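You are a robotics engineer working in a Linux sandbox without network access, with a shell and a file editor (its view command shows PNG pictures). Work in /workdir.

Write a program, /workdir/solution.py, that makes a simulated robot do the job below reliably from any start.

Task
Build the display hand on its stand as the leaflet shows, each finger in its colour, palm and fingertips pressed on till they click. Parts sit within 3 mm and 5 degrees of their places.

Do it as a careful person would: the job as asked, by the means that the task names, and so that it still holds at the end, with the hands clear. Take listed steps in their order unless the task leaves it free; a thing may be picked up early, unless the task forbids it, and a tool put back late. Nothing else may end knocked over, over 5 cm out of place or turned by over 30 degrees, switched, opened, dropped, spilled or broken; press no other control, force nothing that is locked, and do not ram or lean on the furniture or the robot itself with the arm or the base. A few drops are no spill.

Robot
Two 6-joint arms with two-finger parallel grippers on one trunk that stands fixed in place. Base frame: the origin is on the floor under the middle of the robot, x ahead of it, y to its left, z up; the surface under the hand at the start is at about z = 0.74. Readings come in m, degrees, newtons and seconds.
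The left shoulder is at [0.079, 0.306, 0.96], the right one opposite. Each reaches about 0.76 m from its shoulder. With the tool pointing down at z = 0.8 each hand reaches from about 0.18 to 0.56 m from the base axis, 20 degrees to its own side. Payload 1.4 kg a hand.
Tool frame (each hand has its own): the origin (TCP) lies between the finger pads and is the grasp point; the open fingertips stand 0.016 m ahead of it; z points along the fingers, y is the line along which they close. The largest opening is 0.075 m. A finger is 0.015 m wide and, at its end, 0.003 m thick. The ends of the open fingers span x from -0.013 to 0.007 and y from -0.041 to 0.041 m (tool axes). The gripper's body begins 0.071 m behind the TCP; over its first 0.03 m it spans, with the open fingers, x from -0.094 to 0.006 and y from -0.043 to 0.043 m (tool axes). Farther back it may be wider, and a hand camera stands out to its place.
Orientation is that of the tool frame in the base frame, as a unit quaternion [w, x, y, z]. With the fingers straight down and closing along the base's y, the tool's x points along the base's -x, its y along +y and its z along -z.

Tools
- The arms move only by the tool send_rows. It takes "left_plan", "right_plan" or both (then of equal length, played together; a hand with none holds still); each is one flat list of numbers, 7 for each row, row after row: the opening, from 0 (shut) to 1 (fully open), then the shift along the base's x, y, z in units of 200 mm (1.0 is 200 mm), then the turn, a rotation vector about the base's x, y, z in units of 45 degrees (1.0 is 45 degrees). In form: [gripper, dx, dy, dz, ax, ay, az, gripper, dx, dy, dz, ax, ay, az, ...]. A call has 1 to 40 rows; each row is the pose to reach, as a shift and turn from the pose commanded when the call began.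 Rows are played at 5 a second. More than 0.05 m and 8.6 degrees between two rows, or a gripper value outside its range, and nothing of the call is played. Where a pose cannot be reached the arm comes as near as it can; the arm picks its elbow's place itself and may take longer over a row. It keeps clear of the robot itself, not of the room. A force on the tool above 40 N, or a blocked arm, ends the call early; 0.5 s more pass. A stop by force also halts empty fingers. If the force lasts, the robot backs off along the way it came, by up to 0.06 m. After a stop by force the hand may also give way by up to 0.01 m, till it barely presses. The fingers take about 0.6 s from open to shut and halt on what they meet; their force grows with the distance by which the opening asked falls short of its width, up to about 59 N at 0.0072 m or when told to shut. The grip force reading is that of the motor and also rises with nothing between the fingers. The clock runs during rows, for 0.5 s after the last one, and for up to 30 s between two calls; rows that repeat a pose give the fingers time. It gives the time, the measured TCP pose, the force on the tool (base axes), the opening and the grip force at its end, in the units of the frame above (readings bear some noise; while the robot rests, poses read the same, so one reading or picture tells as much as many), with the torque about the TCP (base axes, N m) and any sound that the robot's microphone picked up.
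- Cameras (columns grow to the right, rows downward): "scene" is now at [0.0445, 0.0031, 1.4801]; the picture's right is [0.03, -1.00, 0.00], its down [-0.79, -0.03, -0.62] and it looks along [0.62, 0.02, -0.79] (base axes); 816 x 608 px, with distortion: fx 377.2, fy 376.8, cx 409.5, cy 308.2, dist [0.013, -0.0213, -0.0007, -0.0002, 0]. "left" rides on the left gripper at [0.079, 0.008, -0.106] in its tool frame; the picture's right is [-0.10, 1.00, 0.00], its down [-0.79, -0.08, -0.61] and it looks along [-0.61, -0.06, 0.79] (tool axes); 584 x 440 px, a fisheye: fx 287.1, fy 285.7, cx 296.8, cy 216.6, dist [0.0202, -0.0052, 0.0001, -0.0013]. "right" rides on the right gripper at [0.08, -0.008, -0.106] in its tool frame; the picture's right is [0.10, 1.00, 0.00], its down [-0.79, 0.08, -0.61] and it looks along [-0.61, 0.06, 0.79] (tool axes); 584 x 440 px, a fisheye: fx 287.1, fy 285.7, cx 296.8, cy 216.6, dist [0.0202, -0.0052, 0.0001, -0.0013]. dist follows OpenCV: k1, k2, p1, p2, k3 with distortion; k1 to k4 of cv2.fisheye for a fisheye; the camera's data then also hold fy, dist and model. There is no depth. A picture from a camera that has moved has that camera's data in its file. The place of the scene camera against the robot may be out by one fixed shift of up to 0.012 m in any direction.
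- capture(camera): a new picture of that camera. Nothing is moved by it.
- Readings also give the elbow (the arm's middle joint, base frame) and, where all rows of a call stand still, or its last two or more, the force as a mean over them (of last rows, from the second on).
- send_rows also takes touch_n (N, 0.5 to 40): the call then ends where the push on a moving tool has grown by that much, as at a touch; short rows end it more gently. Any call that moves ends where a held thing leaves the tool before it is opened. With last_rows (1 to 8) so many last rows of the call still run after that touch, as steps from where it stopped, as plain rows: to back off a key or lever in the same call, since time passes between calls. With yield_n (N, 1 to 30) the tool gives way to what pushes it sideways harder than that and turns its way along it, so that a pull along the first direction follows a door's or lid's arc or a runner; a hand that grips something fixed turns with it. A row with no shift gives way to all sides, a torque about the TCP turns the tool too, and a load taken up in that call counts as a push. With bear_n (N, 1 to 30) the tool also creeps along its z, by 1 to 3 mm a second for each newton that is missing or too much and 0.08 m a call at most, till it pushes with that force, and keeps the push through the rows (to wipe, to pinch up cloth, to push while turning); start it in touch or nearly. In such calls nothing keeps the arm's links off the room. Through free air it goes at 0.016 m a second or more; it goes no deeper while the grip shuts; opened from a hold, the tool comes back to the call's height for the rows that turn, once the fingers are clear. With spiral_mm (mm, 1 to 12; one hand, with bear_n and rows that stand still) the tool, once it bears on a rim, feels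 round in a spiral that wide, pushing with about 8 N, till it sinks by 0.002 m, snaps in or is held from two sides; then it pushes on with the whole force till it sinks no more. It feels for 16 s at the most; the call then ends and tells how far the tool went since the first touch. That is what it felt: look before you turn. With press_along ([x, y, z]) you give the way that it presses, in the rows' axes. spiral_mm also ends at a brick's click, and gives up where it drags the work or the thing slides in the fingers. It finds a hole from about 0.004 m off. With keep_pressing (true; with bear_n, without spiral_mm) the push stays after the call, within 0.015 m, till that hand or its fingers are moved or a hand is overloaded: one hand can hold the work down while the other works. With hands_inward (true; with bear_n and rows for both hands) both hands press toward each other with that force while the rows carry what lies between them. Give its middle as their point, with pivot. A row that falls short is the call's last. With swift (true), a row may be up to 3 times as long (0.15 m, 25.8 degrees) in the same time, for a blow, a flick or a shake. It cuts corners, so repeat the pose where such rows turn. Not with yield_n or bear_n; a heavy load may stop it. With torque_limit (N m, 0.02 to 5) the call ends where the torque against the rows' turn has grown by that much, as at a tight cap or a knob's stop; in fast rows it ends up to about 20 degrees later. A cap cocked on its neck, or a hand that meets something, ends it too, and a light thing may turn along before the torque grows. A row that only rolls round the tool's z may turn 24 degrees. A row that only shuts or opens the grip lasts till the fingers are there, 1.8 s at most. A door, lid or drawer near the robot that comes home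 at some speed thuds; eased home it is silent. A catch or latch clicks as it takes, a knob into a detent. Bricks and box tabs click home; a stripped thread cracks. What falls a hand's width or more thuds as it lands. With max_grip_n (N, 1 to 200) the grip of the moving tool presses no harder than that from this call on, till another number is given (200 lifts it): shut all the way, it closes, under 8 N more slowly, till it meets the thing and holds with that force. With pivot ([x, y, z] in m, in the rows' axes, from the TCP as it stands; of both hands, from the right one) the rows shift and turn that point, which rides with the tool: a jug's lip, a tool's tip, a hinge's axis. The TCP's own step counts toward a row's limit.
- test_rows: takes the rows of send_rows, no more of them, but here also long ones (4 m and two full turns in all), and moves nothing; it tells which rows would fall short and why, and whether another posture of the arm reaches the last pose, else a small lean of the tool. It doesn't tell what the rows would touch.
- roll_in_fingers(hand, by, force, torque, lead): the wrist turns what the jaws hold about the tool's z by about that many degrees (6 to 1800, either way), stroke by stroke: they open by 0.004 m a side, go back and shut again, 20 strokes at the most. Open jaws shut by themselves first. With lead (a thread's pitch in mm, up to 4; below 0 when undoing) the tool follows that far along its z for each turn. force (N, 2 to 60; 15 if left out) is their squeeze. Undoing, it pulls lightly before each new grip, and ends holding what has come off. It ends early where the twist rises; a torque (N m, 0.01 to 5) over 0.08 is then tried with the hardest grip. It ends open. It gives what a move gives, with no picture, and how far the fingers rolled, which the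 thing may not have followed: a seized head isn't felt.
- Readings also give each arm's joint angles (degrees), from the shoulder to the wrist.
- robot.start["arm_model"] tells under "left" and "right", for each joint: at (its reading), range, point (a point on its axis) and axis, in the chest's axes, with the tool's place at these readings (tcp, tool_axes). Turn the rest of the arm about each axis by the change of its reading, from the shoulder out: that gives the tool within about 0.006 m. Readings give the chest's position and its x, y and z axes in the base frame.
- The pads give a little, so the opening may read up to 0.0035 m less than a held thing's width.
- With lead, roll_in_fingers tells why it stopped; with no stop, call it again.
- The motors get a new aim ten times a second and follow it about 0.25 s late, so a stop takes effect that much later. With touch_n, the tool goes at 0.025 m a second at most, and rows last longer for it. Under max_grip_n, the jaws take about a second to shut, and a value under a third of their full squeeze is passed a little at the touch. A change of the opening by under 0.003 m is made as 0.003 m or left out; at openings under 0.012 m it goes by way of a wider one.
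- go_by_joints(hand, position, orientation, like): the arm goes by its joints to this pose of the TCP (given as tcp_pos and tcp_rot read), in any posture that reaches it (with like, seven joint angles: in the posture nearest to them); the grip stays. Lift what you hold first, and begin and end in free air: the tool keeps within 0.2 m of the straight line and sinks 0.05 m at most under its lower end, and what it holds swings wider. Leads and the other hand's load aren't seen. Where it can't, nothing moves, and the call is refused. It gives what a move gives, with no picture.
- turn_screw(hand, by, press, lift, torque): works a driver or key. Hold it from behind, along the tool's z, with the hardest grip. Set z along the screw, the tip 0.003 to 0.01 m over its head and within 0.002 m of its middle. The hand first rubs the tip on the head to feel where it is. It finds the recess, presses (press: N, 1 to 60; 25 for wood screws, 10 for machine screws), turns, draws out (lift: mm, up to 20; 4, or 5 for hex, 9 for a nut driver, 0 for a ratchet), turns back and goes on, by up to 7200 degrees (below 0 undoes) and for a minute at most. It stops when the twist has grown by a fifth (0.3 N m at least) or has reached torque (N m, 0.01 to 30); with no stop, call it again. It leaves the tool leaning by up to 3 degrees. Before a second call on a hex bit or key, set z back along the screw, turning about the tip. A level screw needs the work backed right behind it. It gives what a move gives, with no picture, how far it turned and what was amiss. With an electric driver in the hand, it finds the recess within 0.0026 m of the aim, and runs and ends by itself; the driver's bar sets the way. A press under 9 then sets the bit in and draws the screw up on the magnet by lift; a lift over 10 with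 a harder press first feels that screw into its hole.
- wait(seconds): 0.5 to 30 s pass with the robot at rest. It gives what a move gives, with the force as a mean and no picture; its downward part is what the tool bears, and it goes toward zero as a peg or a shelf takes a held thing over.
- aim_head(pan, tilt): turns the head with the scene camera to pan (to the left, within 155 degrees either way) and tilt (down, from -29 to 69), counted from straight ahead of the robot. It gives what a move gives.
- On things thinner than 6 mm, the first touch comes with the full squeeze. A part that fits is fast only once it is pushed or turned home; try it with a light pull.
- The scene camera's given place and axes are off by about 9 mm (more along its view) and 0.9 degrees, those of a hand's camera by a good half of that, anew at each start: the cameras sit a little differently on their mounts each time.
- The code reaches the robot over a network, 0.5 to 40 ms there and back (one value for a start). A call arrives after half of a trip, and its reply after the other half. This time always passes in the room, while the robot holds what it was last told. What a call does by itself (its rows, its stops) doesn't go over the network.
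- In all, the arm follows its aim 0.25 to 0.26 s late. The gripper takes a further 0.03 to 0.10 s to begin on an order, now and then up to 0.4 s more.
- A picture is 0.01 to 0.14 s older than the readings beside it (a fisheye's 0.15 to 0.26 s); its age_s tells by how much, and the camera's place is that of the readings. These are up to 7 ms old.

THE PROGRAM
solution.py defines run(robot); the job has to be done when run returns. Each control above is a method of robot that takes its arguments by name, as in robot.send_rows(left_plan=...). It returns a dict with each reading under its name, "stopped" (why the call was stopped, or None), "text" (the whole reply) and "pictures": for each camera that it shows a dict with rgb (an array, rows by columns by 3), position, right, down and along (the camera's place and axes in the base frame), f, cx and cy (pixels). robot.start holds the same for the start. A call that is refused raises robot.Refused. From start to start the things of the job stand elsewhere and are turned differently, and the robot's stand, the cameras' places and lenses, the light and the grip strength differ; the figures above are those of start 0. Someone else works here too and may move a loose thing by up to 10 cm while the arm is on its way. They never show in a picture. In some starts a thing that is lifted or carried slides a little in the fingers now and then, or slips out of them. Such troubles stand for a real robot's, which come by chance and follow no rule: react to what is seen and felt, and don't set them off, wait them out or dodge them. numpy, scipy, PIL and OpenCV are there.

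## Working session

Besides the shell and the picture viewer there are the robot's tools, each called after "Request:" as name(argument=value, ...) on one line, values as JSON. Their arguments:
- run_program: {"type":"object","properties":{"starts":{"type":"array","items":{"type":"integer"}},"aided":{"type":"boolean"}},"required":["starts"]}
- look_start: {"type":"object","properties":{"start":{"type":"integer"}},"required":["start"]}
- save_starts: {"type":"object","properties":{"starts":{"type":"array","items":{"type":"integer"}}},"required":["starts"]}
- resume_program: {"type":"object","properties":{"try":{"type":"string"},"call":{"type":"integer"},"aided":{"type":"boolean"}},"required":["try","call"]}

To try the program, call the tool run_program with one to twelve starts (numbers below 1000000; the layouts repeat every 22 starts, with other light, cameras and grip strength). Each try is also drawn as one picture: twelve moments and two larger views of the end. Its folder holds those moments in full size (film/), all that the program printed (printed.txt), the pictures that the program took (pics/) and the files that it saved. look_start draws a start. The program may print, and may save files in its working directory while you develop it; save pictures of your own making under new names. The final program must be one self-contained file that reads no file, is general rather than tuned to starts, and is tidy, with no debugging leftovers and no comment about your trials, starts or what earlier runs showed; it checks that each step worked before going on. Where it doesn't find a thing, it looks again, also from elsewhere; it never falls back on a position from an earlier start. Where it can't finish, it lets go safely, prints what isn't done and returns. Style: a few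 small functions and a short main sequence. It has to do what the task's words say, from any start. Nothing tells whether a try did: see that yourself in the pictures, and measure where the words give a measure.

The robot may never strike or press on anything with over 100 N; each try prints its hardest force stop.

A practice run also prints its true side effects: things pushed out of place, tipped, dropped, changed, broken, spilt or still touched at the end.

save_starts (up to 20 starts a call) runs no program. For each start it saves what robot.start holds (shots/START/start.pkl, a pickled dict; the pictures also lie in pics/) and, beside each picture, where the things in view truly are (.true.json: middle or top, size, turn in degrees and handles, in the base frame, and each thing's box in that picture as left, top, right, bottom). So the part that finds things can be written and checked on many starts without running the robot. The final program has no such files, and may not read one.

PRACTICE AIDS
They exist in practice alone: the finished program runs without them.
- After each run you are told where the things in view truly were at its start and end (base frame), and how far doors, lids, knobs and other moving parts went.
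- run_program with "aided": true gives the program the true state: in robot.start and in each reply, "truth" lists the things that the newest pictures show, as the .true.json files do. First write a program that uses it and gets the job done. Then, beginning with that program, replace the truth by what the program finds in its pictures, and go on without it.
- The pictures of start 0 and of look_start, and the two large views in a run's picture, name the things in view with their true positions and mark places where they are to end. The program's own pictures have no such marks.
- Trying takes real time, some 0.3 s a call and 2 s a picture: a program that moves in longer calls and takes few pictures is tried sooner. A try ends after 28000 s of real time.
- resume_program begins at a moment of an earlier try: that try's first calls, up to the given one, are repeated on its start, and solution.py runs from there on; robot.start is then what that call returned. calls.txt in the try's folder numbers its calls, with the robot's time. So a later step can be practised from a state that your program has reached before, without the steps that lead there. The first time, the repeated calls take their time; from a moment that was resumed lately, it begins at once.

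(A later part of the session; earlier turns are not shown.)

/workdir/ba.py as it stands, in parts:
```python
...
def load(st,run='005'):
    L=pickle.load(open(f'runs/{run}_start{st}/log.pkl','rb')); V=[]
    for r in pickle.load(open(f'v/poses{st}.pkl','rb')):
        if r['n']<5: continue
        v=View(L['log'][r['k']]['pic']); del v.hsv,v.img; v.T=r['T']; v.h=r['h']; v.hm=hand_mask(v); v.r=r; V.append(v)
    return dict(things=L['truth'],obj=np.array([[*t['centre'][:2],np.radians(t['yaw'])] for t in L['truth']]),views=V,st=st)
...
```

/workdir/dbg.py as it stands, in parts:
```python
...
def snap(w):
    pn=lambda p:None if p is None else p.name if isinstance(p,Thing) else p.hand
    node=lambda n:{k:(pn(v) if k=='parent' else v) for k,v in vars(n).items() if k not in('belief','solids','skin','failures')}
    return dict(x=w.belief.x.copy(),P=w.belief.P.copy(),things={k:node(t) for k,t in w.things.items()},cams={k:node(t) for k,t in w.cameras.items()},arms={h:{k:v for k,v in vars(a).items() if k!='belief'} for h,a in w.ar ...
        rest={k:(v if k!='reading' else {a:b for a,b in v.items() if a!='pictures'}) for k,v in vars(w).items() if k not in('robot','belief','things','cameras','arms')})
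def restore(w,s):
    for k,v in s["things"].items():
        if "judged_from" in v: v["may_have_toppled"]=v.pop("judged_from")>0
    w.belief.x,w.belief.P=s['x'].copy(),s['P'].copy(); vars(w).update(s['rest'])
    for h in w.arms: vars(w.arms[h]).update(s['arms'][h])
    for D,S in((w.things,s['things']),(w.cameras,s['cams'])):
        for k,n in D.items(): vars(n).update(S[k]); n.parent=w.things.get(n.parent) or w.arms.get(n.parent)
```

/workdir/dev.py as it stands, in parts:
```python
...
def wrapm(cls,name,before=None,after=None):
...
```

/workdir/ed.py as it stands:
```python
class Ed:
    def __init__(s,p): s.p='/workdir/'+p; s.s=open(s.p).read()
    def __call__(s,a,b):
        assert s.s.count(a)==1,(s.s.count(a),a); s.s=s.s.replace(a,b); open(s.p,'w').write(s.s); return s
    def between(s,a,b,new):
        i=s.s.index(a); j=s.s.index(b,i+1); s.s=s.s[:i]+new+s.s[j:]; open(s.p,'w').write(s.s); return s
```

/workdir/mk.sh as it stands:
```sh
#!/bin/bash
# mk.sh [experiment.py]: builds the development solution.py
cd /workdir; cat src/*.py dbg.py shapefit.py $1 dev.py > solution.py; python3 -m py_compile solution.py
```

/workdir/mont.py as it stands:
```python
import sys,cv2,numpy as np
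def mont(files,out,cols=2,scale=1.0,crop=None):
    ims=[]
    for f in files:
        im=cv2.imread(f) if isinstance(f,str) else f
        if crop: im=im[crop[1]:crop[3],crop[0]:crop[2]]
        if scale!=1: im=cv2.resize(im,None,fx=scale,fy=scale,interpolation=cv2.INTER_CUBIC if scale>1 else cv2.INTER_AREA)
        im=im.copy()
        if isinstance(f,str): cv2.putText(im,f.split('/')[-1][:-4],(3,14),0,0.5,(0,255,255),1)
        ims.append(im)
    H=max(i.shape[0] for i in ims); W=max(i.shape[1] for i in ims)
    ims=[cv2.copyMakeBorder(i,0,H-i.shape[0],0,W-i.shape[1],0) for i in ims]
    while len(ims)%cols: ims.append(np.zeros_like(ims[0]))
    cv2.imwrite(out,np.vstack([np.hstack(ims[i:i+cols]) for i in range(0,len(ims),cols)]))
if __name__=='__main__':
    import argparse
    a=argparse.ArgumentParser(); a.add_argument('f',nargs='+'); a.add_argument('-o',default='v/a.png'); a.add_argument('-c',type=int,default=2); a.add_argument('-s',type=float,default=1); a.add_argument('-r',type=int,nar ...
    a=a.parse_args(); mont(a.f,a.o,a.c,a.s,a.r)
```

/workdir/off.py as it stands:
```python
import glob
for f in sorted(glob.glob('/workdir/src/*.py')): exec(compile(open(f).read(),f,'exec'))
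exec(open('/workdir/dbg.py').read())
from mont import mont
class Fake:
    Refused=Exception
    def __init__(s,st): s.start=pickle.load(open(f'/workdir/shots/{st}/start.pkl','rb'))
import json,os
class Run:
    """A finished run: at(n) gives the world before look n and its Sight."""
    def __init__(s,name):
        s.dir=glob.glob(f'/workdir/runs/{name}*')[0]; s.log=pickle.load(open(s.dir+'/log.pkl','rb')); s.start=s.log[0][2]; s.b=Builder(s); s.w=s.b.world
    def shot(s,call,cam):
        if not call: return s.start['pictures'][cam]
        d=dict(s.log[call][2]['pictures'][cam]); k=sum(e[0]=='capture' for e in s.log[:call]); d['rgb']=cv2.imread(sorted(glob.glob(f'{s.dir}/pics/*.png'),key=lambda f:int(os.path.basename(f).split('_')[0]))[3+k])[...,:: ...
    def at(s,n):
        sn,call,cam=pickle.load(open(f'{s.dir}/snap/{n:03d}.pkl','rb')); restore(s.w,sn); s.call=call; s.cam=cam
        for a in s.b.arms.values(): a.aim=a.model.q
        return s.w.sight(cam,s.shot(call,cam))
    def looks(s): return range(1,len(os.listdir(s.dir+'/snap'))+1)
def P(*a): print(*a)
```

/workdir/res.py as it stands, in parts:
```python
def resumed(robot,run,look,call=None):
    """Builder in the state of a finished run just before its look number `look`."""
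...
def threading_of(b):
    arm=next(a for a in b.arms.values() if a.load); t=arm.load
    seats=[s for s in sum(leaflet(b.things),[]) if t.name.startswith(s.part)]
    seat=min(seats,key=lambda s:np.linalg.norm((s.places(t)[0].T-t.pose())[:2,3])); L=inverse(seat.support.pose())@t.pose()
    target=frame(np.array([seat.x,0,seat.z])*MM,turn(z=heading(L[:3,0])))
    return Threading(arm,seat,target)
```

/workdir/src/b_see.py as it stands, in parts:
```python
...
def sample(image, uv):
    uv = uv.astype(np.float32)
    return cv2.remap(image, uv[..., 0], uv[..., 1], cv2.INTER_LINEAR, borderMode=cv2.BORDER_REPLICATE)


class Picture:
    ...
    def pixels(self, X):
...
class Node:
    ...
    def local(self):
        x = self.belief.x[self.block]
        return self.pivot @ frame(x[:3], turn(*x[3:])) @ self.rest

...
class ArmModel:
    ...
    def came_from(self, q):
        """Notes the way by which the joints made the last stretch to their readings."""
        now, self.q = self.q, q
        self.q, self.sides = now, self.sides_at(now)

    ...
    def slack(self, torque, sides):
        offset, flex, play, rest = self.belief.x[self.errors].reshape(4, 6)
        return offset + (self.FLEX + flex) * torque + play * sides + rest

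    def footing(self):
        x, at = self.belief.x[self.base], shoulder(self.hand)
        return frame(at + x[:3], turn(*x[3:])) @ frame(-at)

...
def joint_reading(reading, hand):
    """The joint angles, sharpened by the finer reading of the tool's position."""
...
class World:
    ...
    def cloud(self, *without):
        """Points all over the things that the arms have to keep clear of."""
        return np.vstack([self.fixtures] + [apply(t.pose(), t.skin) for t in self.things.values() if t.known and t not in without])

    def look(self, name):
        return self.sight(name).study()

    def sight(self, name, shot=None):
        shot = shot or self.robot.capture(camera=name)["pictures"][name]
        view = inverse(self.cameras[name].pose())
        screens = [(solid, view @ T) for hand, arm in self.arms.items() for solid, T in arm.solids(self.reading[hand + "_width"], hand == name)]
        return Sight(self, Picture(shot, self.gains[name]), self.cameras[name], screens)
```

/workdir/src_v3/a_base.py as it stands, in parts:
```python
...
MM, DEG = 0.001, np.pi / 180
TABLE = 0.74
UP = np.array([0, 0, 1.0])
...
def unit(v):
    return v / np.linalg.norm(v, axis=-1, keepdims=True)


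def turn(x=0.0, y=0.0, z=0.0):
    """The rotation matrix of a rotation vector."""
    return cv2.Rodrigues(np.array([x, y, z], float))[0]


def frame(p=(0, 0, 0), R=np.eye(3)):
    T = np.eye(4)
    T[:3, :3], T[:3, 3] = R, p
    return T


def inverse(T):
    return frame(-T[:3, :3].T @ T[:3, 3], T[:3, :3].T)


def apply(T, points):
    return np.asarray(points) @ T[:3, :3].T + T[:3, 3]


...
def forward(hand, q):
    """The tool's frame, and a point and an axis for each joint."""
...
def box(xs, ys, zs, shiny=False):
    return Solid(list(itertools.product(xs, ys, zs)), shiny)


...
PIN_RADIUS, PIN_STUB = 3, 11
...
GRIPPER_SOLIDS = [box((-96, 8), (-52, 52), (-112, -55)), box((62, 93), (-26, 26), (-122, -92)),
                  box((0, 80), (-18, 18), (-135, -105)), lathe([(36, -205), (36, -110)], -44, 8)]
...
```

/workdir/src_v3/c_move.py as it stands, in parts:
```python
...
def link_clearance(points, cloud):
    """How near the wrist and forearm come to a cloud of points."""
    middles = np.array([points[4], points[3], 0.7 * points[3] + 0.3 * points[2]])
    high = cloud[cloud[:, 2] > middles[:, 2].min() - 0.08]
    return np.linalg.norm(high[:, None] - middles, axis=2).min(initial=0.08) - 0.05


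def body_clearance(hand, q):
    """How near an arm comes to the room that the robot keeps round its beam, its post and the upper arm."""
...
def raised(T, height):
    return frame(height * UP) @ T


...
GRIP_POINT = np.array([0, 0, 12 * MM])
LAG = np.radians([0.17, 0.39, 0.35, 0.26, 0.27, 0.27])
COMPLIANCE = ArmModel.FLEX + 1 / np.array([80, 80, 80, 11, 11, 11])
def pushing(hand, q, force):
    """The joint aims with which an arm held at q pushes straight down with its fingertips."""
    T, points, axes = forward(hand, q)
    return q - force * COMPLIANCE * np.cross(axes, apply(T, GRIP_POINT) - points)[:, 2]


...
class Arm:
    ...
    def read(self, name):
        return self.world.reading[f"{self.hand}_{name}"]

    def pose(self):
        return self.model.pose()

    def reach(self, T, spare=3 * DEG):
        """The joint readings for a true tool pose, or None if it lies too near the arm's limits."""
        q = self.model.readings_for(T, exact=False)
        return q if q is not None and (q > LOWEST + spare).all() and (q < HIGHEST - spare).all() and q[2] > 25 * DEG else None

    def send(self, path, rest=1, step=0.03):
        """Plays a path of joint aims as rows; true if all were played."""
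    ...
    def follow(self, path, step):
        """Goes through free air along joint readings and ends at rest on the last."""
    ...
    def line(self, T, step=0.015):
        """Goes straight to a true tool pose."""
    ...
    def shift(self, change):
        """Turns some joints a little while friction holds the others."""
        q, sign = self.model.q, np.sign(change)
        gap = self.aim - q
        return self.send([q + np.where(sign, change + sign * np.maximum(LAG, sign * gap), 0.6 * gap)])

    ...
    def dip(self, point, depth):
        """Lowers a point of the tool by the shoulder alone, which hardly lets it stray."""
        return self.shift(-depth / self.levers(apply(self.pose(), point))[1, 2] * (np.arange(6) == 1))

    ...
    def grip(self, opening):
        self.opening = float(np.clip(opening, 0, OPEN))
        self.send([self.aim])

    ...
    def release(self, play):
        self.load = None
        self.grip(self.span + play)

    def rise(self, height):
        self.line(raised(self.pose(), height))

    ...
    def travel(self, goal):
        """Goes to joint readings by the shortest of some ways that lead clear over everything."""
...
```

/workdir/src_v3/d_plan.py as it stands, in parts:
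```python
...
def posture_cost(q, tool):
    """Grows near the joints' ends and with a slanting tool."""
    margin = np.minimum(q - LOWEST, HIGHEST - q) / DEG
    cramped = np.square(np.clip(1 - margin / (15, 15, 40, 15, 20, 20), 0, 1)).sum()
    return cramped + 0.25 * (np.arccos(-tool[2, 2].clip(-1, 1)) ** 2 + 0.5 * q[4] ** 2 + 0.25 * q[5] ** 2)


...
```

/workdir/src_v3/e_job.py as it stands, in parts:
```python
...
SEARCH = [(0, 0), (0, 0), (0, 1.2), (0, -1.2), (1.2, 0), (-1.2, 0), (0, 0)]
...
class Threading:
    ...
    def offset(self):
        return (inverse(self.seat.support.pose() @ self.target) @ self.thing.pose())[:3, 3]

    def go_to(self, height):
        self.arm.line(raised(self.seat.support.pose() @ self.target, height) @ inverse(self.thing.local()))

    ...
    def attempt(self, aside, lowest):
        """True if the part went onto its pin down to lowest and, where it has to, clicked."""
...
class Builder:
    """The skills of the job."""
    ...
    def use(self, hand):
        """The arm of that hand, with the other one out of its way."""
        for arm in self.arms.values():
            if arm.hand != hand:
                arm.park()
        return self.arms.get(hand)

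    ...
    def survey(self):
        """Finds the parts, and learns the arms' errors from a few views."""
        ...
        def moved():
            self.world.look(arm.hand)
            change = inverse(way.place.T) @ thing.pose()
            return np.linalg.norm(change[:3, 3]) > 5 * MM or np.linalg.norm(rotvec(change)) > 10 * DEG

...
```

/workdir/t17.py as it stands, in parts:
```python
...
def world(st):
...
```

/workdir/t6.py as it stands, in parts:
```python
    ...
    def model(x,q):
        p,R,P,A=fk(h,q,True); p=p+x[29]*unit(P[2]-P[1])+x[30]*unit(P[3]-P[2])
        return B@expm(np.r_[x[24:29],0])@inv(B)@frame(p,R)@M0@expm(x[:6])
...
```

```bash
cd /workdir && python3 - <<'EOF'
from ed import Ed
e=Ed('src/c_move.py')
e.between('def pushing(hand, q, force):','class Stuck','''def pushing(hand, q, force, point=GRIP_POINT):
    """The joint aims with which an arm held at q exerts a force at a point of its tool."""
    T, points, axes = forward(hand, q)
    return q + COMPLIANCE * (np.cross(axes, apply(T, point) - points) @ force)


''')
e('''        self.model.came_from(before)
        self.aim = self.model.q + np.clip(self.aim - self.model.q, -4 * LAG, 4 * LAG)
        return True
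''','''        self.model.came_from(before)
        return True
''')
e('''        return not path or self.follow(path, 0.03 if self.load else 0.045)
''','''        if path and self.follow(path, 0.03 if self.load else 0.045):
            self.aim = self.model.q + np.clip(self.aim - self.model.q, -4 * LAG, 4 * LAG)
''')
e.between('    def press(self, forces):','    def grip(self','''    def wiggle(self, point):
        """Leans lightly on a point of the load and urges it to all sides in turn, so that a chamfer can draw it in."""
        forces = [(1.2 * np.cos(a), 1.2 * np.sin(a), -2.5) for a in np.arange(0, 720, 60) * DEG]
        self.send([pushing(self.hand, self.model.q, force, point) for force in [-2.5 * UP] * 2 + forces + [-2.5 * UP, -2 * UP]])

    def press(self, give):
        """Gives short pushes straight down, ever harder, till a click is heard.

        It gives up where the load strays, or hasn't sunk by give after the second push.
        """
        self.clicked, start = False, apply(self.pose(), GRIP_POINT)
        for count, force in enumerate((9, 17, 22, 28, 33, 33)):
            whole = self.send([pushing(self.hand, self.model.q, -f * UP) for f in (0.9 * force, force, 0.97 * force, 1.5)], 0, 0.025)
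            *aside, sunk = start - apply(self.pose(), GRIP_POINT)
            if self.clicked or not whole or np.hypot(*aside) > 4 * MM or (count and sunk < give):
                break
        return self.clicked

''')
e=Ed('src/d_plan.py')
e('pushing(arm.hand, low, place.push)','pushing(arm.hand, low, -place.push * UP)')
e=Ed('src/e_job.py')
e('SEARCH = [(0, 0), (0, 0), (0, 1.2), (0, -1.2), (1.2, 0), (-1.2, 0), (0, 0)]','SEARCH = [(0, 0), (0, 0), (0, 2.5), (0, -2.5), (2.5, 0), (-2.5, 0)]')
e('''            if not self.thing.round:
                self.arm.world.look("scene")
''','''            if self.seat.clicks:
                self.arm.world.look("scene")
''')
e.between('''        self.arm.dip(self.thing.local()[:3, 3]''','''class Builder:''','''        mouth = self.thing.local()[:3, 3]
        self.arm.dip(mouth, self.offset()[2] - self.entry + 5 * MM)
        if self.offset()[2] > self.entry - 4 * MM:
            self.arm.wiggle(mouth)
        if self.seat.entry == PIN_STUB:
            return self.arm.press(0.8 * MM)
        self.go_to(max(lowest, self.entry - 15 * MM))
        if self.offset()[2] > self.entry - 6 * MM:
            return False
        self.go_to(lowest)
        return not self.seat.clicks or self.arm.press(-np.inf)


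''')
EOF
grep -n "leant" -B12 -A12 runs/023_start7/out.txt | sed 's/  */ /g' | cut -c1-210 | head -60; python3 t19.py 023_start7 left 140 156 | cut -c1-200
```

```text
75- look 42 call 123 r 1 min 0.91 d 0.6 0.06
76- took width 0.0191
77- look 43 call 130 r 5 min 0.80 d 0.3 0.11 held 0.83 d[-1.5 0.18 0.79] [-0.2 -1.32 0.14]
78- look 44 call 132 r 5 min 0.77 d 0.7 0.15 held 0.83 d[-0.23 0.02 0.23] [ 0.06 -0.21 0.02]
79- look 45 call 135 r 5 min 0.74 d 0.1 0.05 held 0.85 d[-0.1 0.03 0.11] [-0.08 -0.25 0.1 ]
80- dip [-0.22 -0.01 -2.22]
81- in (0, 0) [ 0.62 0.74 42.63] [3.2, 1.0, -0.1]
82- look 46 call 141 r 5 min 0.75 d 1.1 0.13
83- SEATED long red segment [-0.32 -0.01 0.2 ] call 141
84- true long red segment [454. 40. 878.] yaw 3.0 tilt 0 z [863. 894.] | est-true [ 7.91 4.32 -0.49] tilt 0.3
85-MOVE long yellow segment l-40 seat -12 cost 0.2 0.7 h 44 from [0.23 0.09] call 141
86- look 47 call 144 l 5 min 0.80 d 1.0 0.17
87: ! 145 None ['the left forearm leant on something, up to 20 N']
88- look 48 call 146 l 6 min 0.75 d 1.0 0.05
89: ! 147 None ['the left forearm leant on something, up to 33 N']
90: ! 148 stopped in row 2 (left hand): the arm was blocked (forearm on something outside); the commanded pose is now the measured one ['the left forearm leant on something, up to 46 N']
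91: ! 149 None ['the left forearm leant on something, up to 24 N']
92: ! 150 None ['the left forearm leant on something, up to 38 N']
93: ! 151 None ['the left forearm leant on something, up to 38 N']
94: ! 152 None ['the left forearm leant on something, up to 37 N']
95- look 49 call 153 l 5 min 0.78 d 1.0 0.24
96- NOT TAKEN width 0.0194
97- NOW long yellow segment [0.23 0.09 0.76] [0. 0. 1.] 
98- true long yellow segment [223. 86. 758.] yaw -35.0 tilt 0 z [740. 776.] | est-true [ 6.58 1.08 -0.01] tilt 0.0
99-MOVE long yellow segment r40 seat -12 cost 0.6 0.4 h 30 from [0.23 0.09] call 153
100- look 50 call 157 r 3 min 0.73 d 1.2 0.16
101- look 51 call 159 r 3 min 0.66 d 0.8 0.10
102- took width 0.02
103- look 52 call 165 r 4 min 0.76 d 0.8 0.15 held 0.80 d[-0.18 0.05 -0.03] [-0.04 0.35 -0.05]
104- look 53 call 167 r 4 min 0.78 d 0.5 0.08 held 0.82 d[-0.11 0.04 0.1 ] [-0.15 -0. -0. ]
105- look 54 call 169 r 4 min 0.79 d 0.2 0.03 held 0.79 d[-0.11 0.03 0.21] [-0.1 -0.35 -0.05]
106- look 55 call 171 r 4 min 0.78 d 0.4 0.05 held 0.88 d[ 0.02 0. -0.14] [-0.04 0.1 -0.06]
[-32.42  44.95  97.71  68.07  25.1  -33.2 ] levers z [-0.   -0.24 -0.06  0.14  0.08 -0.  ]
143 dq [0. 0. 0. 0. 0. 0.] gap [-0.04 -0.03  0.64 -0.47  0.26 -0.47] dp [0. 0. 0.] [-1.5, 1.2, 0.1] [0.0, -0.02, -0.04] 0.0345 []
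145 dq [ 0.1   2.14  0.96 -4.19  0.32 -0.1 ] gap [ 0.33  3.95  0.7  -3.05  0.1   0.1 ] dp [  1.18  -1.18 -19.67] [-5.2, 1.7, 6.9] [0.11, 0.2, 0.01] 0.0345 []
147 dq [ 0.04  2.95  0.91 -4.45 -0.41 -0.39] gap [ 0.16  8.12  0.02 -4.49 -0.41 -0.05] dp [  0.48   0.84 -24.69] [-9.0, 5.0, 13.4] [0.16, 0.28, 0.02] 0.0345 []
148 dq [-0.18  2.99  0.25 -2.55 -0.52 -1.29] gap [ 0.22 12.19  0.11 -7.83 -0.25 -0.67] dp [ -1.68   0.73 -19.84] [-6.5, 3.9, 9.6] [0.22, 0.17, 0.0] 0.0345 []
149 dq [-0.19  2.41  0.61 -3.49 -0.91 -0.9 ] gap [ 0.24 18.42 -2.39 -8.69 -0.46 -1.11] dp [  0.31   0.78 -20.5 ] [-4.3, 2.3, 8.9] [0.19, 0.31, 0.04] 0.0345 []
150 dq [-0.22  3.24  0.58 -3.87 -0.87 -1.2 ] gap [ 0.29 23.06 -4.3  -9.28 -0.4  -1.4 ] dp [ -0.68   0.93 -24.88] [-8.5, 5.3, 16.1] [0.26, 0.44, 0.0] 0.0345 []
151 dq [-0.23  3.26  0.56 -3.8  -0.87 -1.21] gap [ 0.29 23.05 -4.28 -9.35 -0.4  -1.4 ] dp [ -0.8    0.96 -24.74] [-8.9, 5.2, 16.5] [0.22, 0.4, -0.03] 0.0345 []
152 dq [-0.07 -3.06  0.29  1.63 -1.   -1.5 ] gap [ 0.26 10.32  2.14 -7.3  -0.29 -1.02] dp [ 0.98  0.87 15.22] [0.3, 0.4, -1.2] [0.0, -0.01, 0.0] 0.0345 []
154 dq [107.58 -50.01   2.62  -3.37 -25.17  34.  ] gap [  3.03   4.88   9.95 -11.15  -2.21  -0.87] dp [-98.66 496.07 196.47] [0.5, 1.6, 1.2] [-0.05, -0.05, 0.02] 0.0345 []
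```

```bash
cd /workdir && cat > t45.py <<'EOF'
from off import *
r=Run('023_start7'); s=r.at(48); w=r.w; a=r.b.arms['left']; m=a.model
T,P_,A=forward('left',m.q+m.slack(m.torque,m.sides)); P_=apply(m.footing(),P_); print(m.q/DEG); print(P_); cloud=w.cloud(w.things['long yellow segment'])
print('link',link_clearance(P_,cloud),'stand',w.things['stand'].pose()[:3,3],w.things['stand'].pose()[:3,0])
d=P_[3]-P_[2]; L=np.linalg.norm(d); u=d/L; t=np.clip((cloud-P_[2])@u,-.1,L+.1); D=cloud-(P_[2]+t[:,None]*u); k=np.linalg.norm(D,axis=1).argmin(); print('near',cloud[k],'t',t[k],'of',L,'D',D[k],np.linalg.norm(D[k]))
for th in w.things.values():
    if th.known:
        c=apply(th.pose(),th.skin); t=np.clip((c-P_[2])@u,-.05,L+.05); D=np.linalg.norm(c-(P_[2]+t[:,None]*u),axis=1)
        if D.min()<.1: print(th.name,D.min().round(3),t[D.argmin()].round(3),c[D.argmin()])
EOF
OMP_NUM_THREADS=1 python3 t45.py; ls runs/023_start7/film | head -20; grep -h "leant" runs/*/out.txt | wc -l;  grep -l "leant" runs/*/out.txt
```

```text
[-32.32  47.09  98.67  63.88  25.42 -33.31]
[[0.07 0.3  0.96]
 [0.08 0.29 0.96]
 [0.25 0.19 1.14]
 [0.41 0.1  0.97]
 [0.38 0.11 0.91]
 [0.38 0.11 0.91]]
link 0.03 stand [0.47 0.01 0.74] [-0.29  0.96  0.  ]
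near [0.46 0.05 0.91] t 0.34904172481757745 of 0.2522399651125888 D [-0.01 -0.01  0.  ] 0.013224845232362567
palm 0.039 0.302 [0.46 0.05 0.92]
long orange segment 0.076 0.302 [0.45 0.07 0.86]
long red segment 0.054 0.302 [0.46 0.05 0.89]
00_0s.png
01_33s.png
02_72s.png
03_126s.png
04_162s.png
05_231s.png
06_325s.png
07_449s.png
08_599s.png
09_756s.png
10_898s.png
11_1008s.png
15
runs/023_start10/out.txt
runs/023_start14/out.txt
runs/023_start7/out.txt
```

```bash
cd /workdir && grep -h "leant\|hand on" runs/023_start10/out.txt runs/023_start14/out.txt | cut -c1-200; grep -B4 -A3 leant runs/023_start14/out.txt | cut -c1-150; python3 mont.py runs/023_start7/film/04_162s.png runs/023_start7/film/05_231s.png runs/023_start7/film/06_325s.png runs/023_start7/film/07_449s.png -c 2 -s 0.8 -o v/a.png
```

```text
  ! 423 stopped in row 12 (right hand): the arm was blocked (hand on something outside); the commanded pose is now the measured one []
  ! 484 stopped in row 12 (right hand): the arm was blocked (hand on something outside); the commanded pose is now the measured one []
  ! 767 None ['the left forearm leant on something, up to 4 N']
  ! 801 None ['the left forearm leant on something, up to 4 N']
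  ! 831 None ['the left forearm leant on something, up to 12 N']
  ! 832 None ['the left forearm leant on something, up to 9 N']
  ! 575 None ['the left forearm leant on something, up to 6 N']
  ! 577 None ['the left forearm leant on something, up to 19 N']
  ! 578 None ['the left forearm leant on something, up to 19 N']
  ! 579 None ['the left forearm leant on something, up to 18 N']
MOVE fingertip 1 l-40 stop[0.42 0.24]up cost 1.1 4.0 h 0 from [0.65 0.03] call 566
  look 157 call 568 l 4 min 0.73 d 1.3 0.20
  look 158 call 570 l 4 min 0.47 d 0.2 0.21
  took width 0.0159
  ! 575 None ['the left forearm leant on something, up to 6 N']
  look 159 call 576 l 1 min 0.68 d 0.0 0.00 held 0.68 d[-0.02 -0.06 -0.49] [ 0.04 -1.34  0.08]
  ! 577 None ['the left forearm leant on something, up to 19 N']
  ! 578 None ['the left forearm leant on something, up to 19 N']
  ! 579 None ['the left forearm leant on something, up to 18 N']
  look 160 call 580 l 0 min 0.00 d 0.0 0.00 lost ['fingertip 1']
  NOW fingertip 1 [0.43 0.24 0.75] [0. 0. 1.] lost
   true fingertip 1 [503.  58. 914.] yaw 161.0 tilt 0 z [903. 924.] | est-true [ -74.88  186.32 -163.5 ] tilt 0.0
```

View /workdir/v/a.png

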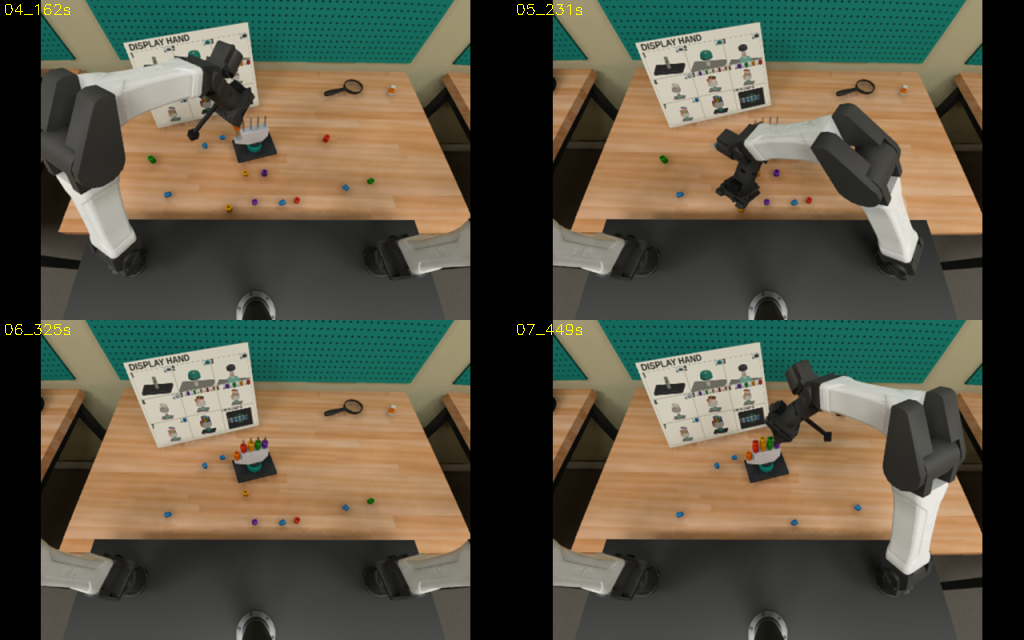

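```bash
cd /workdir && cat > e41.py <<'EOF'
def EXPERIMENT(robot):
    b=Builder(robot); w=b.world; b.survey(); b.use(None); L,R=b.arms['left'],b.arms['right']; out=[]
    def aim_cam(arm,eye,target):
        best=None
        for roll in range(0,360,10):
            z=unit(np.array(target)-eye); x=unit(np.cross(z,UP)); C=frame(eye,np.array([x,np.cross(z,x),z]).T@turn(z=roll*DEG)); T=C@inverse(w.cameras[arm.hand].local()); q=arm.reach(T)
            if q is not None and body_clearance(arm.hand,q)>.02 and (best is None or posture_cost(q,T)<best[0]): best=posture_cost(q,T),q
        return best[1]
    R.travel(aim_cam(R,np.array([.36,-.08,1.12]),(.36,.3,1.1)))
    for q in ((0,20,80,40,0,0),(0,20,80,-10,0,0),(0,15,85,80,0,0),(0,20,80,40,0,90),(0,20,80,40,-60,0)):
        L.travel(np.radians(q)); r=robot.capture(camera='right'); out.append((snap(w),'right',r['pictures']['right']))
        r=robot.capture(camera='scene'); out.append((snap(w),'scene',r['pictures']['scene']))
    pickle.dump(out,open('arm.pkl','wb'))
EOF
./mk.sh e41.py
```

```text
(no output)
```

Request:
run_program(starts=[3], aided=true)

```text
start 3: the program ran to its end; ended at 69 s after 38 calls; force stops 0; side effects: none; picture: runs/025_start3/film.png
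truly, at the start (base frame, m): hand stand middle [0.433, 0.188, 0.777], turned -25.0 degrees; cuff middle [0.264, 0.237, 0.752], turned -35.0 degrees; wrist ring middle [0.342, -0.098, 0.747], turned 42.0 degrees; long finger segment middle [0.34, 0.045, 0.757], turned -154.0 degrees; long finger segment middle [0.25, -0.271, 0.755], turned 179.0 degrees; short finger segment middle [0.391, 0.301, 0.749], turned 57.0 degrees; long finger segment middle [0.44, -0.08, 0.758], turned -81.0 degrees; short finger segment middle [0.303, 0.362, 0.751], turned -162.0 degrees; long finger segment middle [0.559, 0.306, 0.756], turned -63.0 degrees; short finger segment middle [0.395, -0.05, 0.749], turned 78.0 degrees; long finger segment middle [0.389, -0.273, 0.752], turned 51.0 degrees; short finger segment middle [0.535, 0.349, 0.747], turned -161.0 degrees; palm middle [0.478, -0.182, 0.809], turned -123.0 degrees; fingertip middle [0.474, 0.043, 0.749], turned -61.0 degrees; fingertip middle [0.336, -0.211, 0.749], turned 32.0 degrees; fingertip middle [0.238, 0.114, 0.749], turned -122.0 degrees
truly, at the end (base frame, m): hand stand middle [0.433, 0.188, 0.777], turned -25.0 degrees; cuff middle [0.264, 0.237, 0.752], turned -35.0 degrees; wrist ring middle [0.342, -0.098, 0.747], turned 42.0 degrees; long finger segment middle [0.34, 0.045, 0.757], turned -154.0 degrees; long finger segment middle [0.25, -0.271, 0.755], turned 179.0 degrees; short finger segment middle [0.391, 0.301, 0.749], turned 57.0 degrees; long finger segment middle [0.44, -0.08, 0.758], turned -81.0 degrees; short finger segment middle [0.303, 0.362, 0.751], turned -162.0 degrees; long finger segment middle [0.559, 0.306, 0.756], turned -63.0 degrees; short finger segment middle [0.395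, -0.05, 0.749], turned 78.0 degrees; long finger segment middle [0.389, -0.273, 0.752], turned 51.0 degrees; short finger segment middle [0.535, 0.349, 0.747], turned -161.0 degrees; palm middle [0.478, -0.182, 0.809], turned -123.0 degrees; fingertip middle [0.474, 0.043, 0.749], turned -61.0 degrees; fingertip middle [0.336, -0.211, 0.749], turned 32.0 degrees; fingertip middle [0.238, 0.114, 0.749], turned -122.0 degrees
```

```bash
cd /workdir && cat > t46.py <<'EOF'
from off import *
r=Run('025_start3'); w=r.w; D=pickle.load(open(r.dir+'/arm.pkl','rb')); ims=[]
for k in map(int,sys.argv[1:]):
    sn,cam,shot=D[k]; restore(w,sn); s=w.sight(cam,shot); m=w.arms['left']; q=m.q+m.slack(m.torque,m.sides); T,Pn,A=forward('left',q); F=m.footing()
    W=F@frame(Pn[4],turn(z=q[0])@turn(y=q[1]+q[2]+q[3]))   # wrist link frame at joint 5
    view=inverse(s.camera.pose()); px=1.25
    if cam=='scene': U,V=W[:3,2],W[:3,1]; 
    else: U,V=W[:3,2],W[:3,0]
    u,v=np.meshgrid(np.arange(-200,200,1/px),np.arange(150,-150,-1/px)); X=W[:3,3]+u[...,None]*MM*U+v[...,None]*MM*V
    im=(np.clip(sample(s.picture.rgb,s.picture.pixels(apply(view,X)))[...,::-1],0,1)**.55*255).astype(np.uint8).copy()
    P=lambda a,b:(int((a+200)*px),int((150-b)*px))
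    for g in range(-200,201,50):
        for h in range(-150,151,50): cv2.drawMarker(im,P(g,h),(0,255,255),0,5)
    for p in Pn[2:5]: d=apply(F,p)-W[:3,3]; cv2.circle(im,P(d@U/MM,d@V/MM),3,(0,0,255),-1)
    for solid in GRIPPER_SOLIDS:
        c=apply(F@T,solid.corners)-W[:3,3]; h=cv2.convexHull(np.array([P(a@U/MM,a@V/MM) for a in c])); cv2.polylines(im,[h],True,(0,255,0))
    cv2.putText(im,f'{cam} {(m.q/DEG).round()}',(3,14),0,.45,(255,255,255)); ims.append(im)
C=3
while len(ims)%C: ims.append(ims[0]*0)
cv2.imwrite('v/a.png',np.vstack([np.hstack(ims[i:i+C]) for i in range(0,len(ims),C)]))
EOF
OMP_NUM_THREADS=1 python3 t46.py 0 2 4 6 3 9
```

```text
(no output)
```

View /workdir/v/a.png

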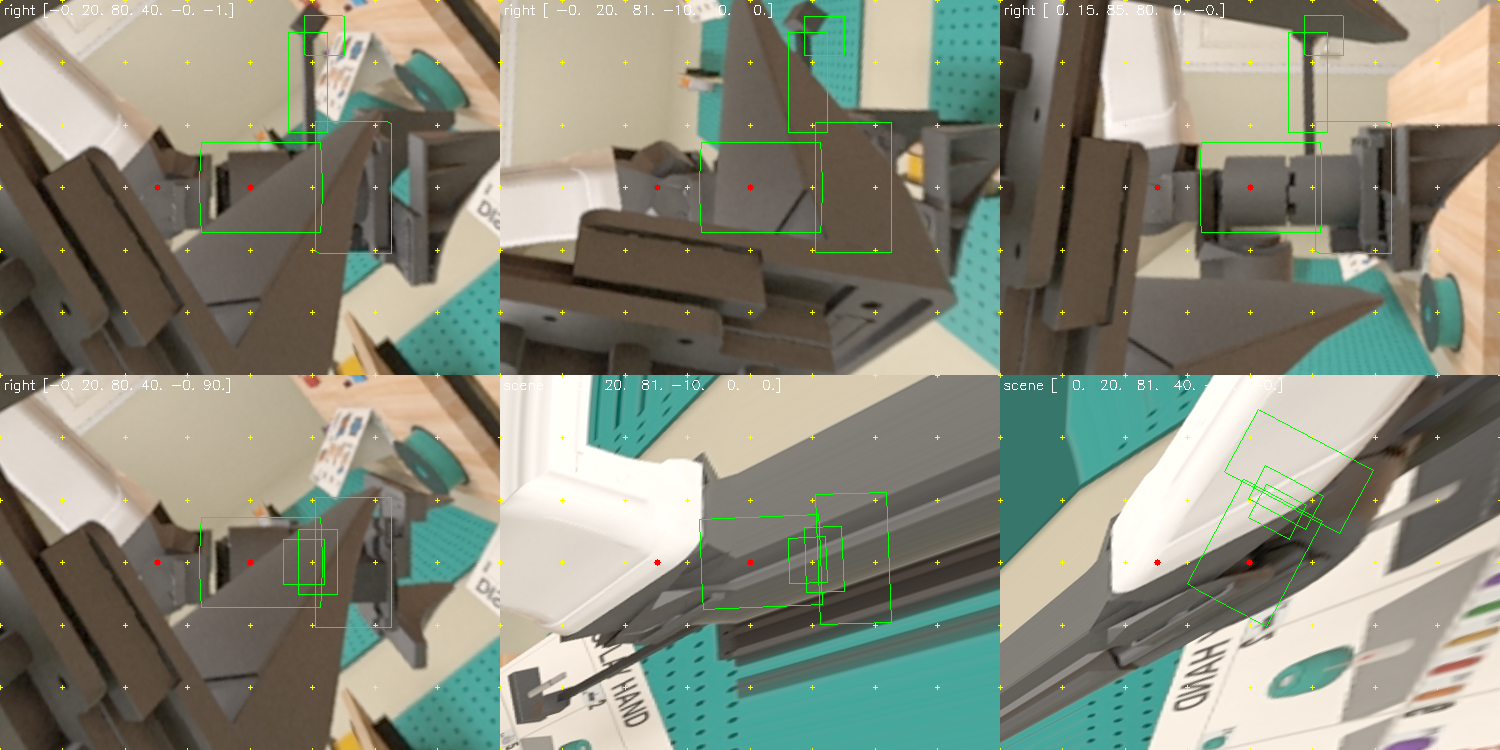

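```bash
cd /workdir && python3 - <<'EOF'
from ed import Ed
e=Ed('e41.py')
e("@turn(z=roll*DEG));","@turn(z=roll*DEG)@turn(x=-22*DEG));")
e("np.array([.36,-.08,1.12]),(.36,.3,1.1)","np.array([.38,-.1,1.1]),(.38,.3,1.08)")
e("(0,20,80,40,0,90),(0,20,80,40,-60,0))","(-30,25,70,80,0,0),(-50,25,70,85,0,0))")
e("\n        r=robot.capture(camera='scene'); out.append((snap(w),'scene',r['pictures']['scene']))","")
EOF
./mk.sh e41.py; sed -i "s/025_start3/026_start3/" t46.py
```

```text
(no output)
```

Request:
run_program(starts=[3])

```text
start 3: the program ran to its end; ended at 63 s after 33 calls; force stops 0; side effects: none; picture: runs/026_start3/film.png
truly, at the start (base frame, m): hand stand middle [0.433, 0.188, 0.777], turned -25.0 degrees; cuff middle [0.264, 0.237, 0.752], turned -35.0 degrees; wrist ring middle [0.342, -0.098, 0.747], turned 42.0 degrees; long finger segment middle [0.34, 0.045, 0.757], turned -154.0 degrees; long finger segment middle [0.25, -0.271, 0.755], turned 179.0 degrees; short finger segment middle [0.391, 0.301, 0.749], turned 57.0 degrees; long finger segment middle [0.44, -0.08, 0.758], turned -81.0 degrees; short finger segment middle [0.303, 0.362, 0.751], turned -162.0 degrees; long finger segment middle [0.559, 0.306, 0.756], turned -63.0 degrees; short finger segment middle [0.395, -0.05, 0.749], turned 78.0 degrees; long finger segment middle [0.389, -0.273, 0.752], turned 51.0 degrees; short finger segment middle [0.535, 0.349, 0.747], turned -161.0 degrees; palm middle [0.478, -0.182, 0.809], turned -123.0 degrees; fingertip middle [0.474, 0.043, 0.749], turned -61.0 degrees; fingertip middle [0.336, -0.211, 0.749], turned 32.0 degrees; fingertip middle [0.238, 0.114, 0.749], turned -122.0 degrees
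truly, at the end (base frame, m): hand stand middle [0.433, 0.188, 0.777], turned -25.0 degrees; cuff middle [0.264, 0.237, 0.752], turned -35.0 degrees; wrist ring middle [0.342, -0.098, 0.747], turned 42.0 degrees; long finger segment middle [0.34, 0.045, 0.757], turned -154.0 degrees; long finger segment middle [0.25, -0.271, 0.755], turned 179.0 degrees; short finger segment middle [0.391, 0.301, 0.749], turned 57.0 degrees; long finger segment middle [0.44, -0.08, 0.758], turned -81.0 degrees; short finger segment middle [0.303, 0.362, 0.751], turned -162.0 degrees; long finger segment middle [0.559, 0.306, 0.756], turned -63.0 degrees; short finger segment middle [0.395, -0.05, 0.749], turned 78.0 degrees; long finger segment middle [0.389, -0.273, 0.752], turned 51.0 degrees; short finger segment middle [0.535, 0.349, 0.747], turned -161.0 degrees; palm middle [0.478, -0.182, 0.809], turned -123.0 degrees; fingertip middle [0.474, 0.043, 0.749], turned -61.0 degrees; fingertip middle [0.336, -0.211, 0.749], turned 32.0 degrees; fingertip middle [0.238, 0.114, 0.749], turned -122.0 degrees
```

```bash
cd /workdir && OMP_NUM_THREADS=1 python3 t46.py 0 1 2
```

```text
(no output)
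```

View /workdir/v/a.png

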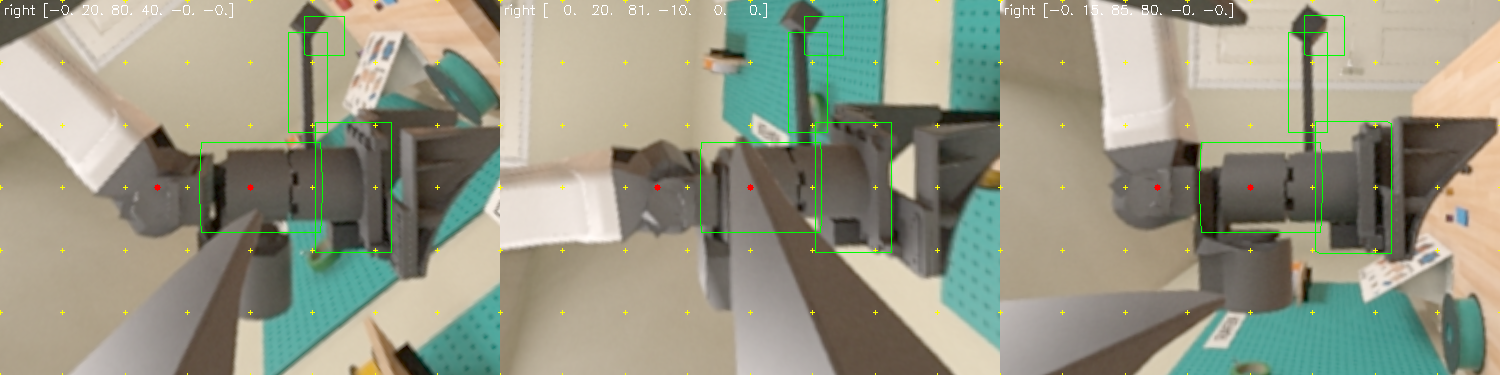

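```bash
cd /workdir && python3 - <<'EOF'
from ed import Ed
e=Ed('src/a_base.py')
e('box((62, 93), (-26, 26), (-122, -92))','box((68, 104), (-24, 24), (-135, -97))')
e=Ed('src/c_move.py')
e.between('def link_clearance(points, cloud):','def body_clearance','''def link_clearance(points, axes, cloud):
    """How near the forearm, the wrist and the motor that stands out from it come to the table or a cloud of points."""
    middles = np.vstack([np.linspace(points[2], points[3], 5)[2:], points[4], points[4] - 0.068 * axes[4]])
    lowest = middles[:, 2].min()
    high = cloud[cloud[:, 2] > lowest - 0.08]
    return np.linalg.norm(high[:, None] - middles, axis=2).min(initial=min(0.08, lowest - TABLE)) - 0.05


''')
e('''        T, points, _ = forward(self.hand, q + self.model.slack(0, 0))
''','''        T, points, axes = forward(self.hand, q + self.model.slack(0, 0))
''')
e('link_clearance(points, cloud), body','link_clearance(points, axes, cloud), body')
e('''            whole = not (reply["stopped"] or "short" in reply["text"] or "out of reach" in reply["text"])
            self.aim = aims[first + len(rows)] if whole else self.model.q
''','''            halted = reply["stopped"] or "short" in reply["text"] or "out of reach" in reply["text"]
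            self.aim = self.model.q if halted else aims[first + len(rows)]
''')
e('''            if not whole:
                return False
        return True
''','''            if halted or "leant" in reply["text"]:
                return False
        return True
''')
e('''true if all were played."""''','''true if nothing stood in the way."""''')
e('''            self.shift(min(offers, key=lambda offer: offer[0])[1])
''','''            if not self.shift(min(offers, key=lambda offer: offer[0])[1]):
                return distances + [np.inf]
''')
e=Ed('src/d_plan.py')
e('link_clearance(forward(arm.hand, low)[1], cloud) > 0','link_clearance(*forward(arm.hand, low)[1:], cloud) > 0')
e=Ed('src/e_job.py')
e('''            arm.line(raised(thing.pose() @ inverse(way.place.T) @ way.tool, 1 * MM))
            if not moved() and''','''            arrived = arm.line(raised(thing.pose() @ inverse(way.place.T) @ way.tool, 1 * MM))
            if arrived and not moved() and''')
EOF
cat > t45.py <<'EOF'
from off import *
for run,n,h in (('023_start7',48,'left'),('023_start14',159,'left'),('023_start14',160,'left')):
    r=Run(run); s=r.at(n); w=r.w; m=w.arms[h]
    T,P_,A=forward(h,m.q+m.slack(m.torque,m.sides)); P_=apply(m.footing(),P_); print(run,n,m.q/DEG,P_[4],P_[4]-.068*A[4],link_clearance(P_,A,w.cloud()))
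r=Run('023_start10'); 
for call in (767,801,831):
    n=max(k for k in r.looks() if pickle.load(open(f'{r.dir}/snap/{k:03d}.pkl','rb'))[1]<call); r.at(n); w=r.w; m=w.arms['left']; q=joint_reading(r.log[call][2],'left'); T,P_,A=forward('left',q+m.slack(0,0)); P_=apply(m.footing(),P_); print(call,q/DEG,P_[4]-.068*A[4],link_clearance(P_,A,w.cloud()))
EOF
OMP_NUM_THREADS=1 python3 t45.py; cat t23.py
```

```text
023_start7 48 [-32.32  47.09  98.67  63.88  25.42 -33.31] [0.38 0.11 0.91] [0.43 0.08 0.87] -0.02571029152134477
023_start14 159 [-23.87  54.51  78.7   70.19 -21.71  45.8 ] [0.46 0.12 0.92] [0.52 0.09 0.9 ] -0.018027183044000555
023_start14 160 [-23.91  53.32  77.72  72.3  -21.99  45.  ] [0.46 0.12 0.93] [0.52 0.09 0.91] -0.017141824291204796
767 [-29.69  61.25  68.89  72.62 -25.51 -42.4 ] [0.5  0.04 0.88] -0.016086346394281623
801 [ -41.39   43.95   95.71   50.38  -31.8  -108.8 ] [ 0.4  -0.01  0.92] -0.025178725279657824
831 [-42.41  39.13 102.41  28.7  -33.09 -85.7 ] [ 0.4  -0.02  0.95] -0.008523746219746359
exec(open('off.py').read())
def build(st):
    R=Fake(st); b=Builder(R); w=b.world
    for c in('scene','left','right','scene'): w.sight(c,R.start['pictures'][c]).study()
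    w.fixtures=w.sight('scene',R.start['pictures']['scene']).upright_card()
    seen={}
    for c in('scene','left','right'):
        d=json.load(open(f'shots/{st}/pics/000_{c}.true.json'))
        for t in (d if isinstance(d,list) else d.get('things',d)): seen[tuple(t['centre'])]=t
    truth=list(seen.values()); _,G=compare(truth,w)
    for t in w.things.values():
        if t.known: t.lay(G@t.pose())
    for n,t in true_map(truth,w).items():
        th=w.things[n]
        if 'tip' in n and np.linalg.norm(th.middle()-t['centre'])>.03: continue
        Rm=turn(z=t['yaw']*DEG) if not th.round else turn(z=t['yaw']*DEG)@turn(y=np.pi/2) if t['tilt']>45 else np.eye(3)
        Pn=np.vstack([s.corners for s in th.solids]); T=frame(np.array(t['centre'])-Rm@((Pn.min(0)+Pn.max(0))/2),Rm); T[2,3]=TABLE-(th.solids[0].corners@Rm[2]).min(); th.lay(T)
    for a in w.arms.values(): w.belief.x[a.base]=0; w.belief.x[a.errors]=0
    b.area=ConvexHull([t.middle()[:2] for t in w.things.values() if t.known]).equations
    for t in w.things.values(): t.may_lie=True
    return b
out=[]
def short(n): s=n.split(); return s[0][0]+s[1][0] if len(s)==3 else s[-1][0]
def carry(b,m,seat=None):
    g=m.grip; target=m.put.tool@inverse(m.take.tool)@m.take.place.T
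    s=f"{short(m.thing.name)}:{g.hand[0]}{g.hold.lean}"+(f'/{g.hold.skew}' if g.hold.skew else '')
    if seat: m.thing.put(seat.support,inverse(seat.support.pose())@target,[0]*6); s+='(%.1f)'%m.cost
    else: m.thing.lay(m.put.place.T); s+='>' if m.put.place.T[2,2]>.5 else '~'
    if not seat or m.cost>1.2 or 'tip' in m.thing.name: out.append(s)
Builder.carry=carry
def drag(b,t,arm,st): out.append("DRAG %s %s %s %s"%(short(t.name),arm.hand[0],st[1][:3,2],(apply(st[1],16*MM*UP)-t.middle())*1000)); t.lay(frame((st[-1]-st[1])[:3,3]*.5)@t.pose())
Builder.drag=drag; Builder.check=lambda *a:True; Builder.overview=lambda s:0; Builder.view=lambda *a:0
if __name__=='__main__':
  for st in map(int,sys.argv[1:]):
    t0=time.time(); b=build(st); out.clear()
    try: b.clear_site()
    except Stuck as e: out.append('CLEAR '+str(e))
    out.append('|')
    for seats in leaflet(b.things):
        while b.empty(seats):
            try: b.do_step(seats)
            except Stuck as e:
                t=[t for t in b.world.loose() if t.name.startswith(b.empty(seats)[0].part)][0]; s=b.empty(seats)[0]
                out.append('?'+short(t.name) if 'found' in str(e) else 'STUCK '+str(e)+str(t.middle())); t.put(s.support,inverse(s.support.pose())@s.places(t)[0].T,[0]*6); t.known=True; t.lost=False
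    print(st,'%.0fs'%(time.time()-t0),' '.join(out),flush=True)
```

```bash
cd /workdir && export OMP_NUM_THREADS=1; (python3 t23.py $(seq 0 21) > plan23.txt 2>&1 &) ; cat > e42.py <<'EOF'
exec(open('/workdir/res.py').read())
def EXPERIMENT(robot):
    import json; run,look=json.load(open('/workdir/where.json'))
    b=resumed(robot,run,look); th=threading_of(b); a=th.arm
    for aside in SEARCH:
        if th.attempt(aside,0): break
    a.release(5*MM); a.rise(.03); b.world.look(a.hand)
EOF
echo '["023_start10",115]' > where.json
python3 - <<'EOF'
from ed import Ed
e=Ed('dev.py')
e("wrapm(Arm,'press'","wrapm(Arm,'wiggle',None,lambda s,r,*a:P('   wiggle',THR.offset()/MM-(0,0,THR.seat.entry)))\nwrapm(Arm,'press'")
e("""held=[t for t in s.things if arm and t.parent is arm]; h0=[t.local() for t in held]""","""held=[t for t in s.things if isinstance(t.parent,ArmModel) and arm in(None,t.parent)]; h0=[t.local() for t in held]""")
EOF
./mk.sh e42.py
```

```text
(no output)
```

Request:
resume_program(try="023_start10", call=368, aided=true)

```text
start 10: the program ran to its end; ended at 522 s after 14 calls; force stops 0; side effects: none; picture: runs/027_start10/film.png
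truly, at the start (base frame, m): hand stand middle [0.468, -0.011, 0.777], turned 16.0 degrees; cuff middle [0.598, 0.429, 0.752], turned 179.0 degrees; wrist ring middle [0.564, 0.167, 0.747], turned 39.0 degrees; long finger segment middle [0.443, 0.57, 0.757], turned 80.0 degrees; long finger segment middle [0.657, -0.127, 0.755], turned -89.0 degrees; short finger segment middle [0.53, 0.307, 0.749], turned 76.0 degrees; long finger segment middle [0.438, 0.133, 0.758], turned 160.0 degrees; short finger segment middle [0.358, 0.462, 0.751], turned 145.0 degrees; long finger segment middle [0.422, 0.436, 0.756], turned -11.0 degrees; short finger segment middle [0.286, 0.098, 0.749], turned 114.0 degrees; long finger segment middle [0.679, 0.029, 0.752], turned -161.0 degrees; short finger segment middle [0.422, 0.365, 0.747], turned 153.0 degrees; palm middle [0.6, -0.073, 0.809], turned -96.0 degrees; fingertip middle [0.363, 0.19, 0.749], turned 100.0 degrees; fingertip middle [0.451, 0.179, 0.749], turned 23.0 degrees; fingertip middle [0.401, 0.487, 0.749], turned 164.0 degrees
truly, at the end (base frame, m): hand stand middle [0.468, -0.011, 0.777], turned 16.0 degrees; cuff middle [0.469, -0.012, 0.766], turned 117.0 degrees; wrist ring middle [0.469, -0.011, 0.785], turned -6.0 degrees; long finger segment middle [0.48, -0.008, 0.881], turned 148.0 degrees; short finger segment middle [0.48, -0.008, 0.91], turned 58.0 degrees; long finger segment middle [0.457, -0.014, 0.879], turned -37.0 degrees; short finger segment middle [0.457, -0.014, 0.904], turned 93.0 degrees; long finger segment middle [0.434, -0.021, 0.875], turned -148.0 degrees; short finger segment middle [0.434, -0.021, 0.895], turned 141.0 degrees; palm middle [0.48, -0.008, 0.862], turned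 -164.0 degrees; fingertip middle [0.363, 0.19, 0.749], turned 100.0 degrees; fingertip middle [0.451, 0.179, 0.749], turned 23.0 degrees; fingertip middle [0.401, 0.487, 0.749], turned 164.0 degrees; fingertip middle [0.503, -0.001, 0.922], turned -166.0 degrees; fingertip middle [0.434, -0.021, 0.913], turned 150.0 degrees
```

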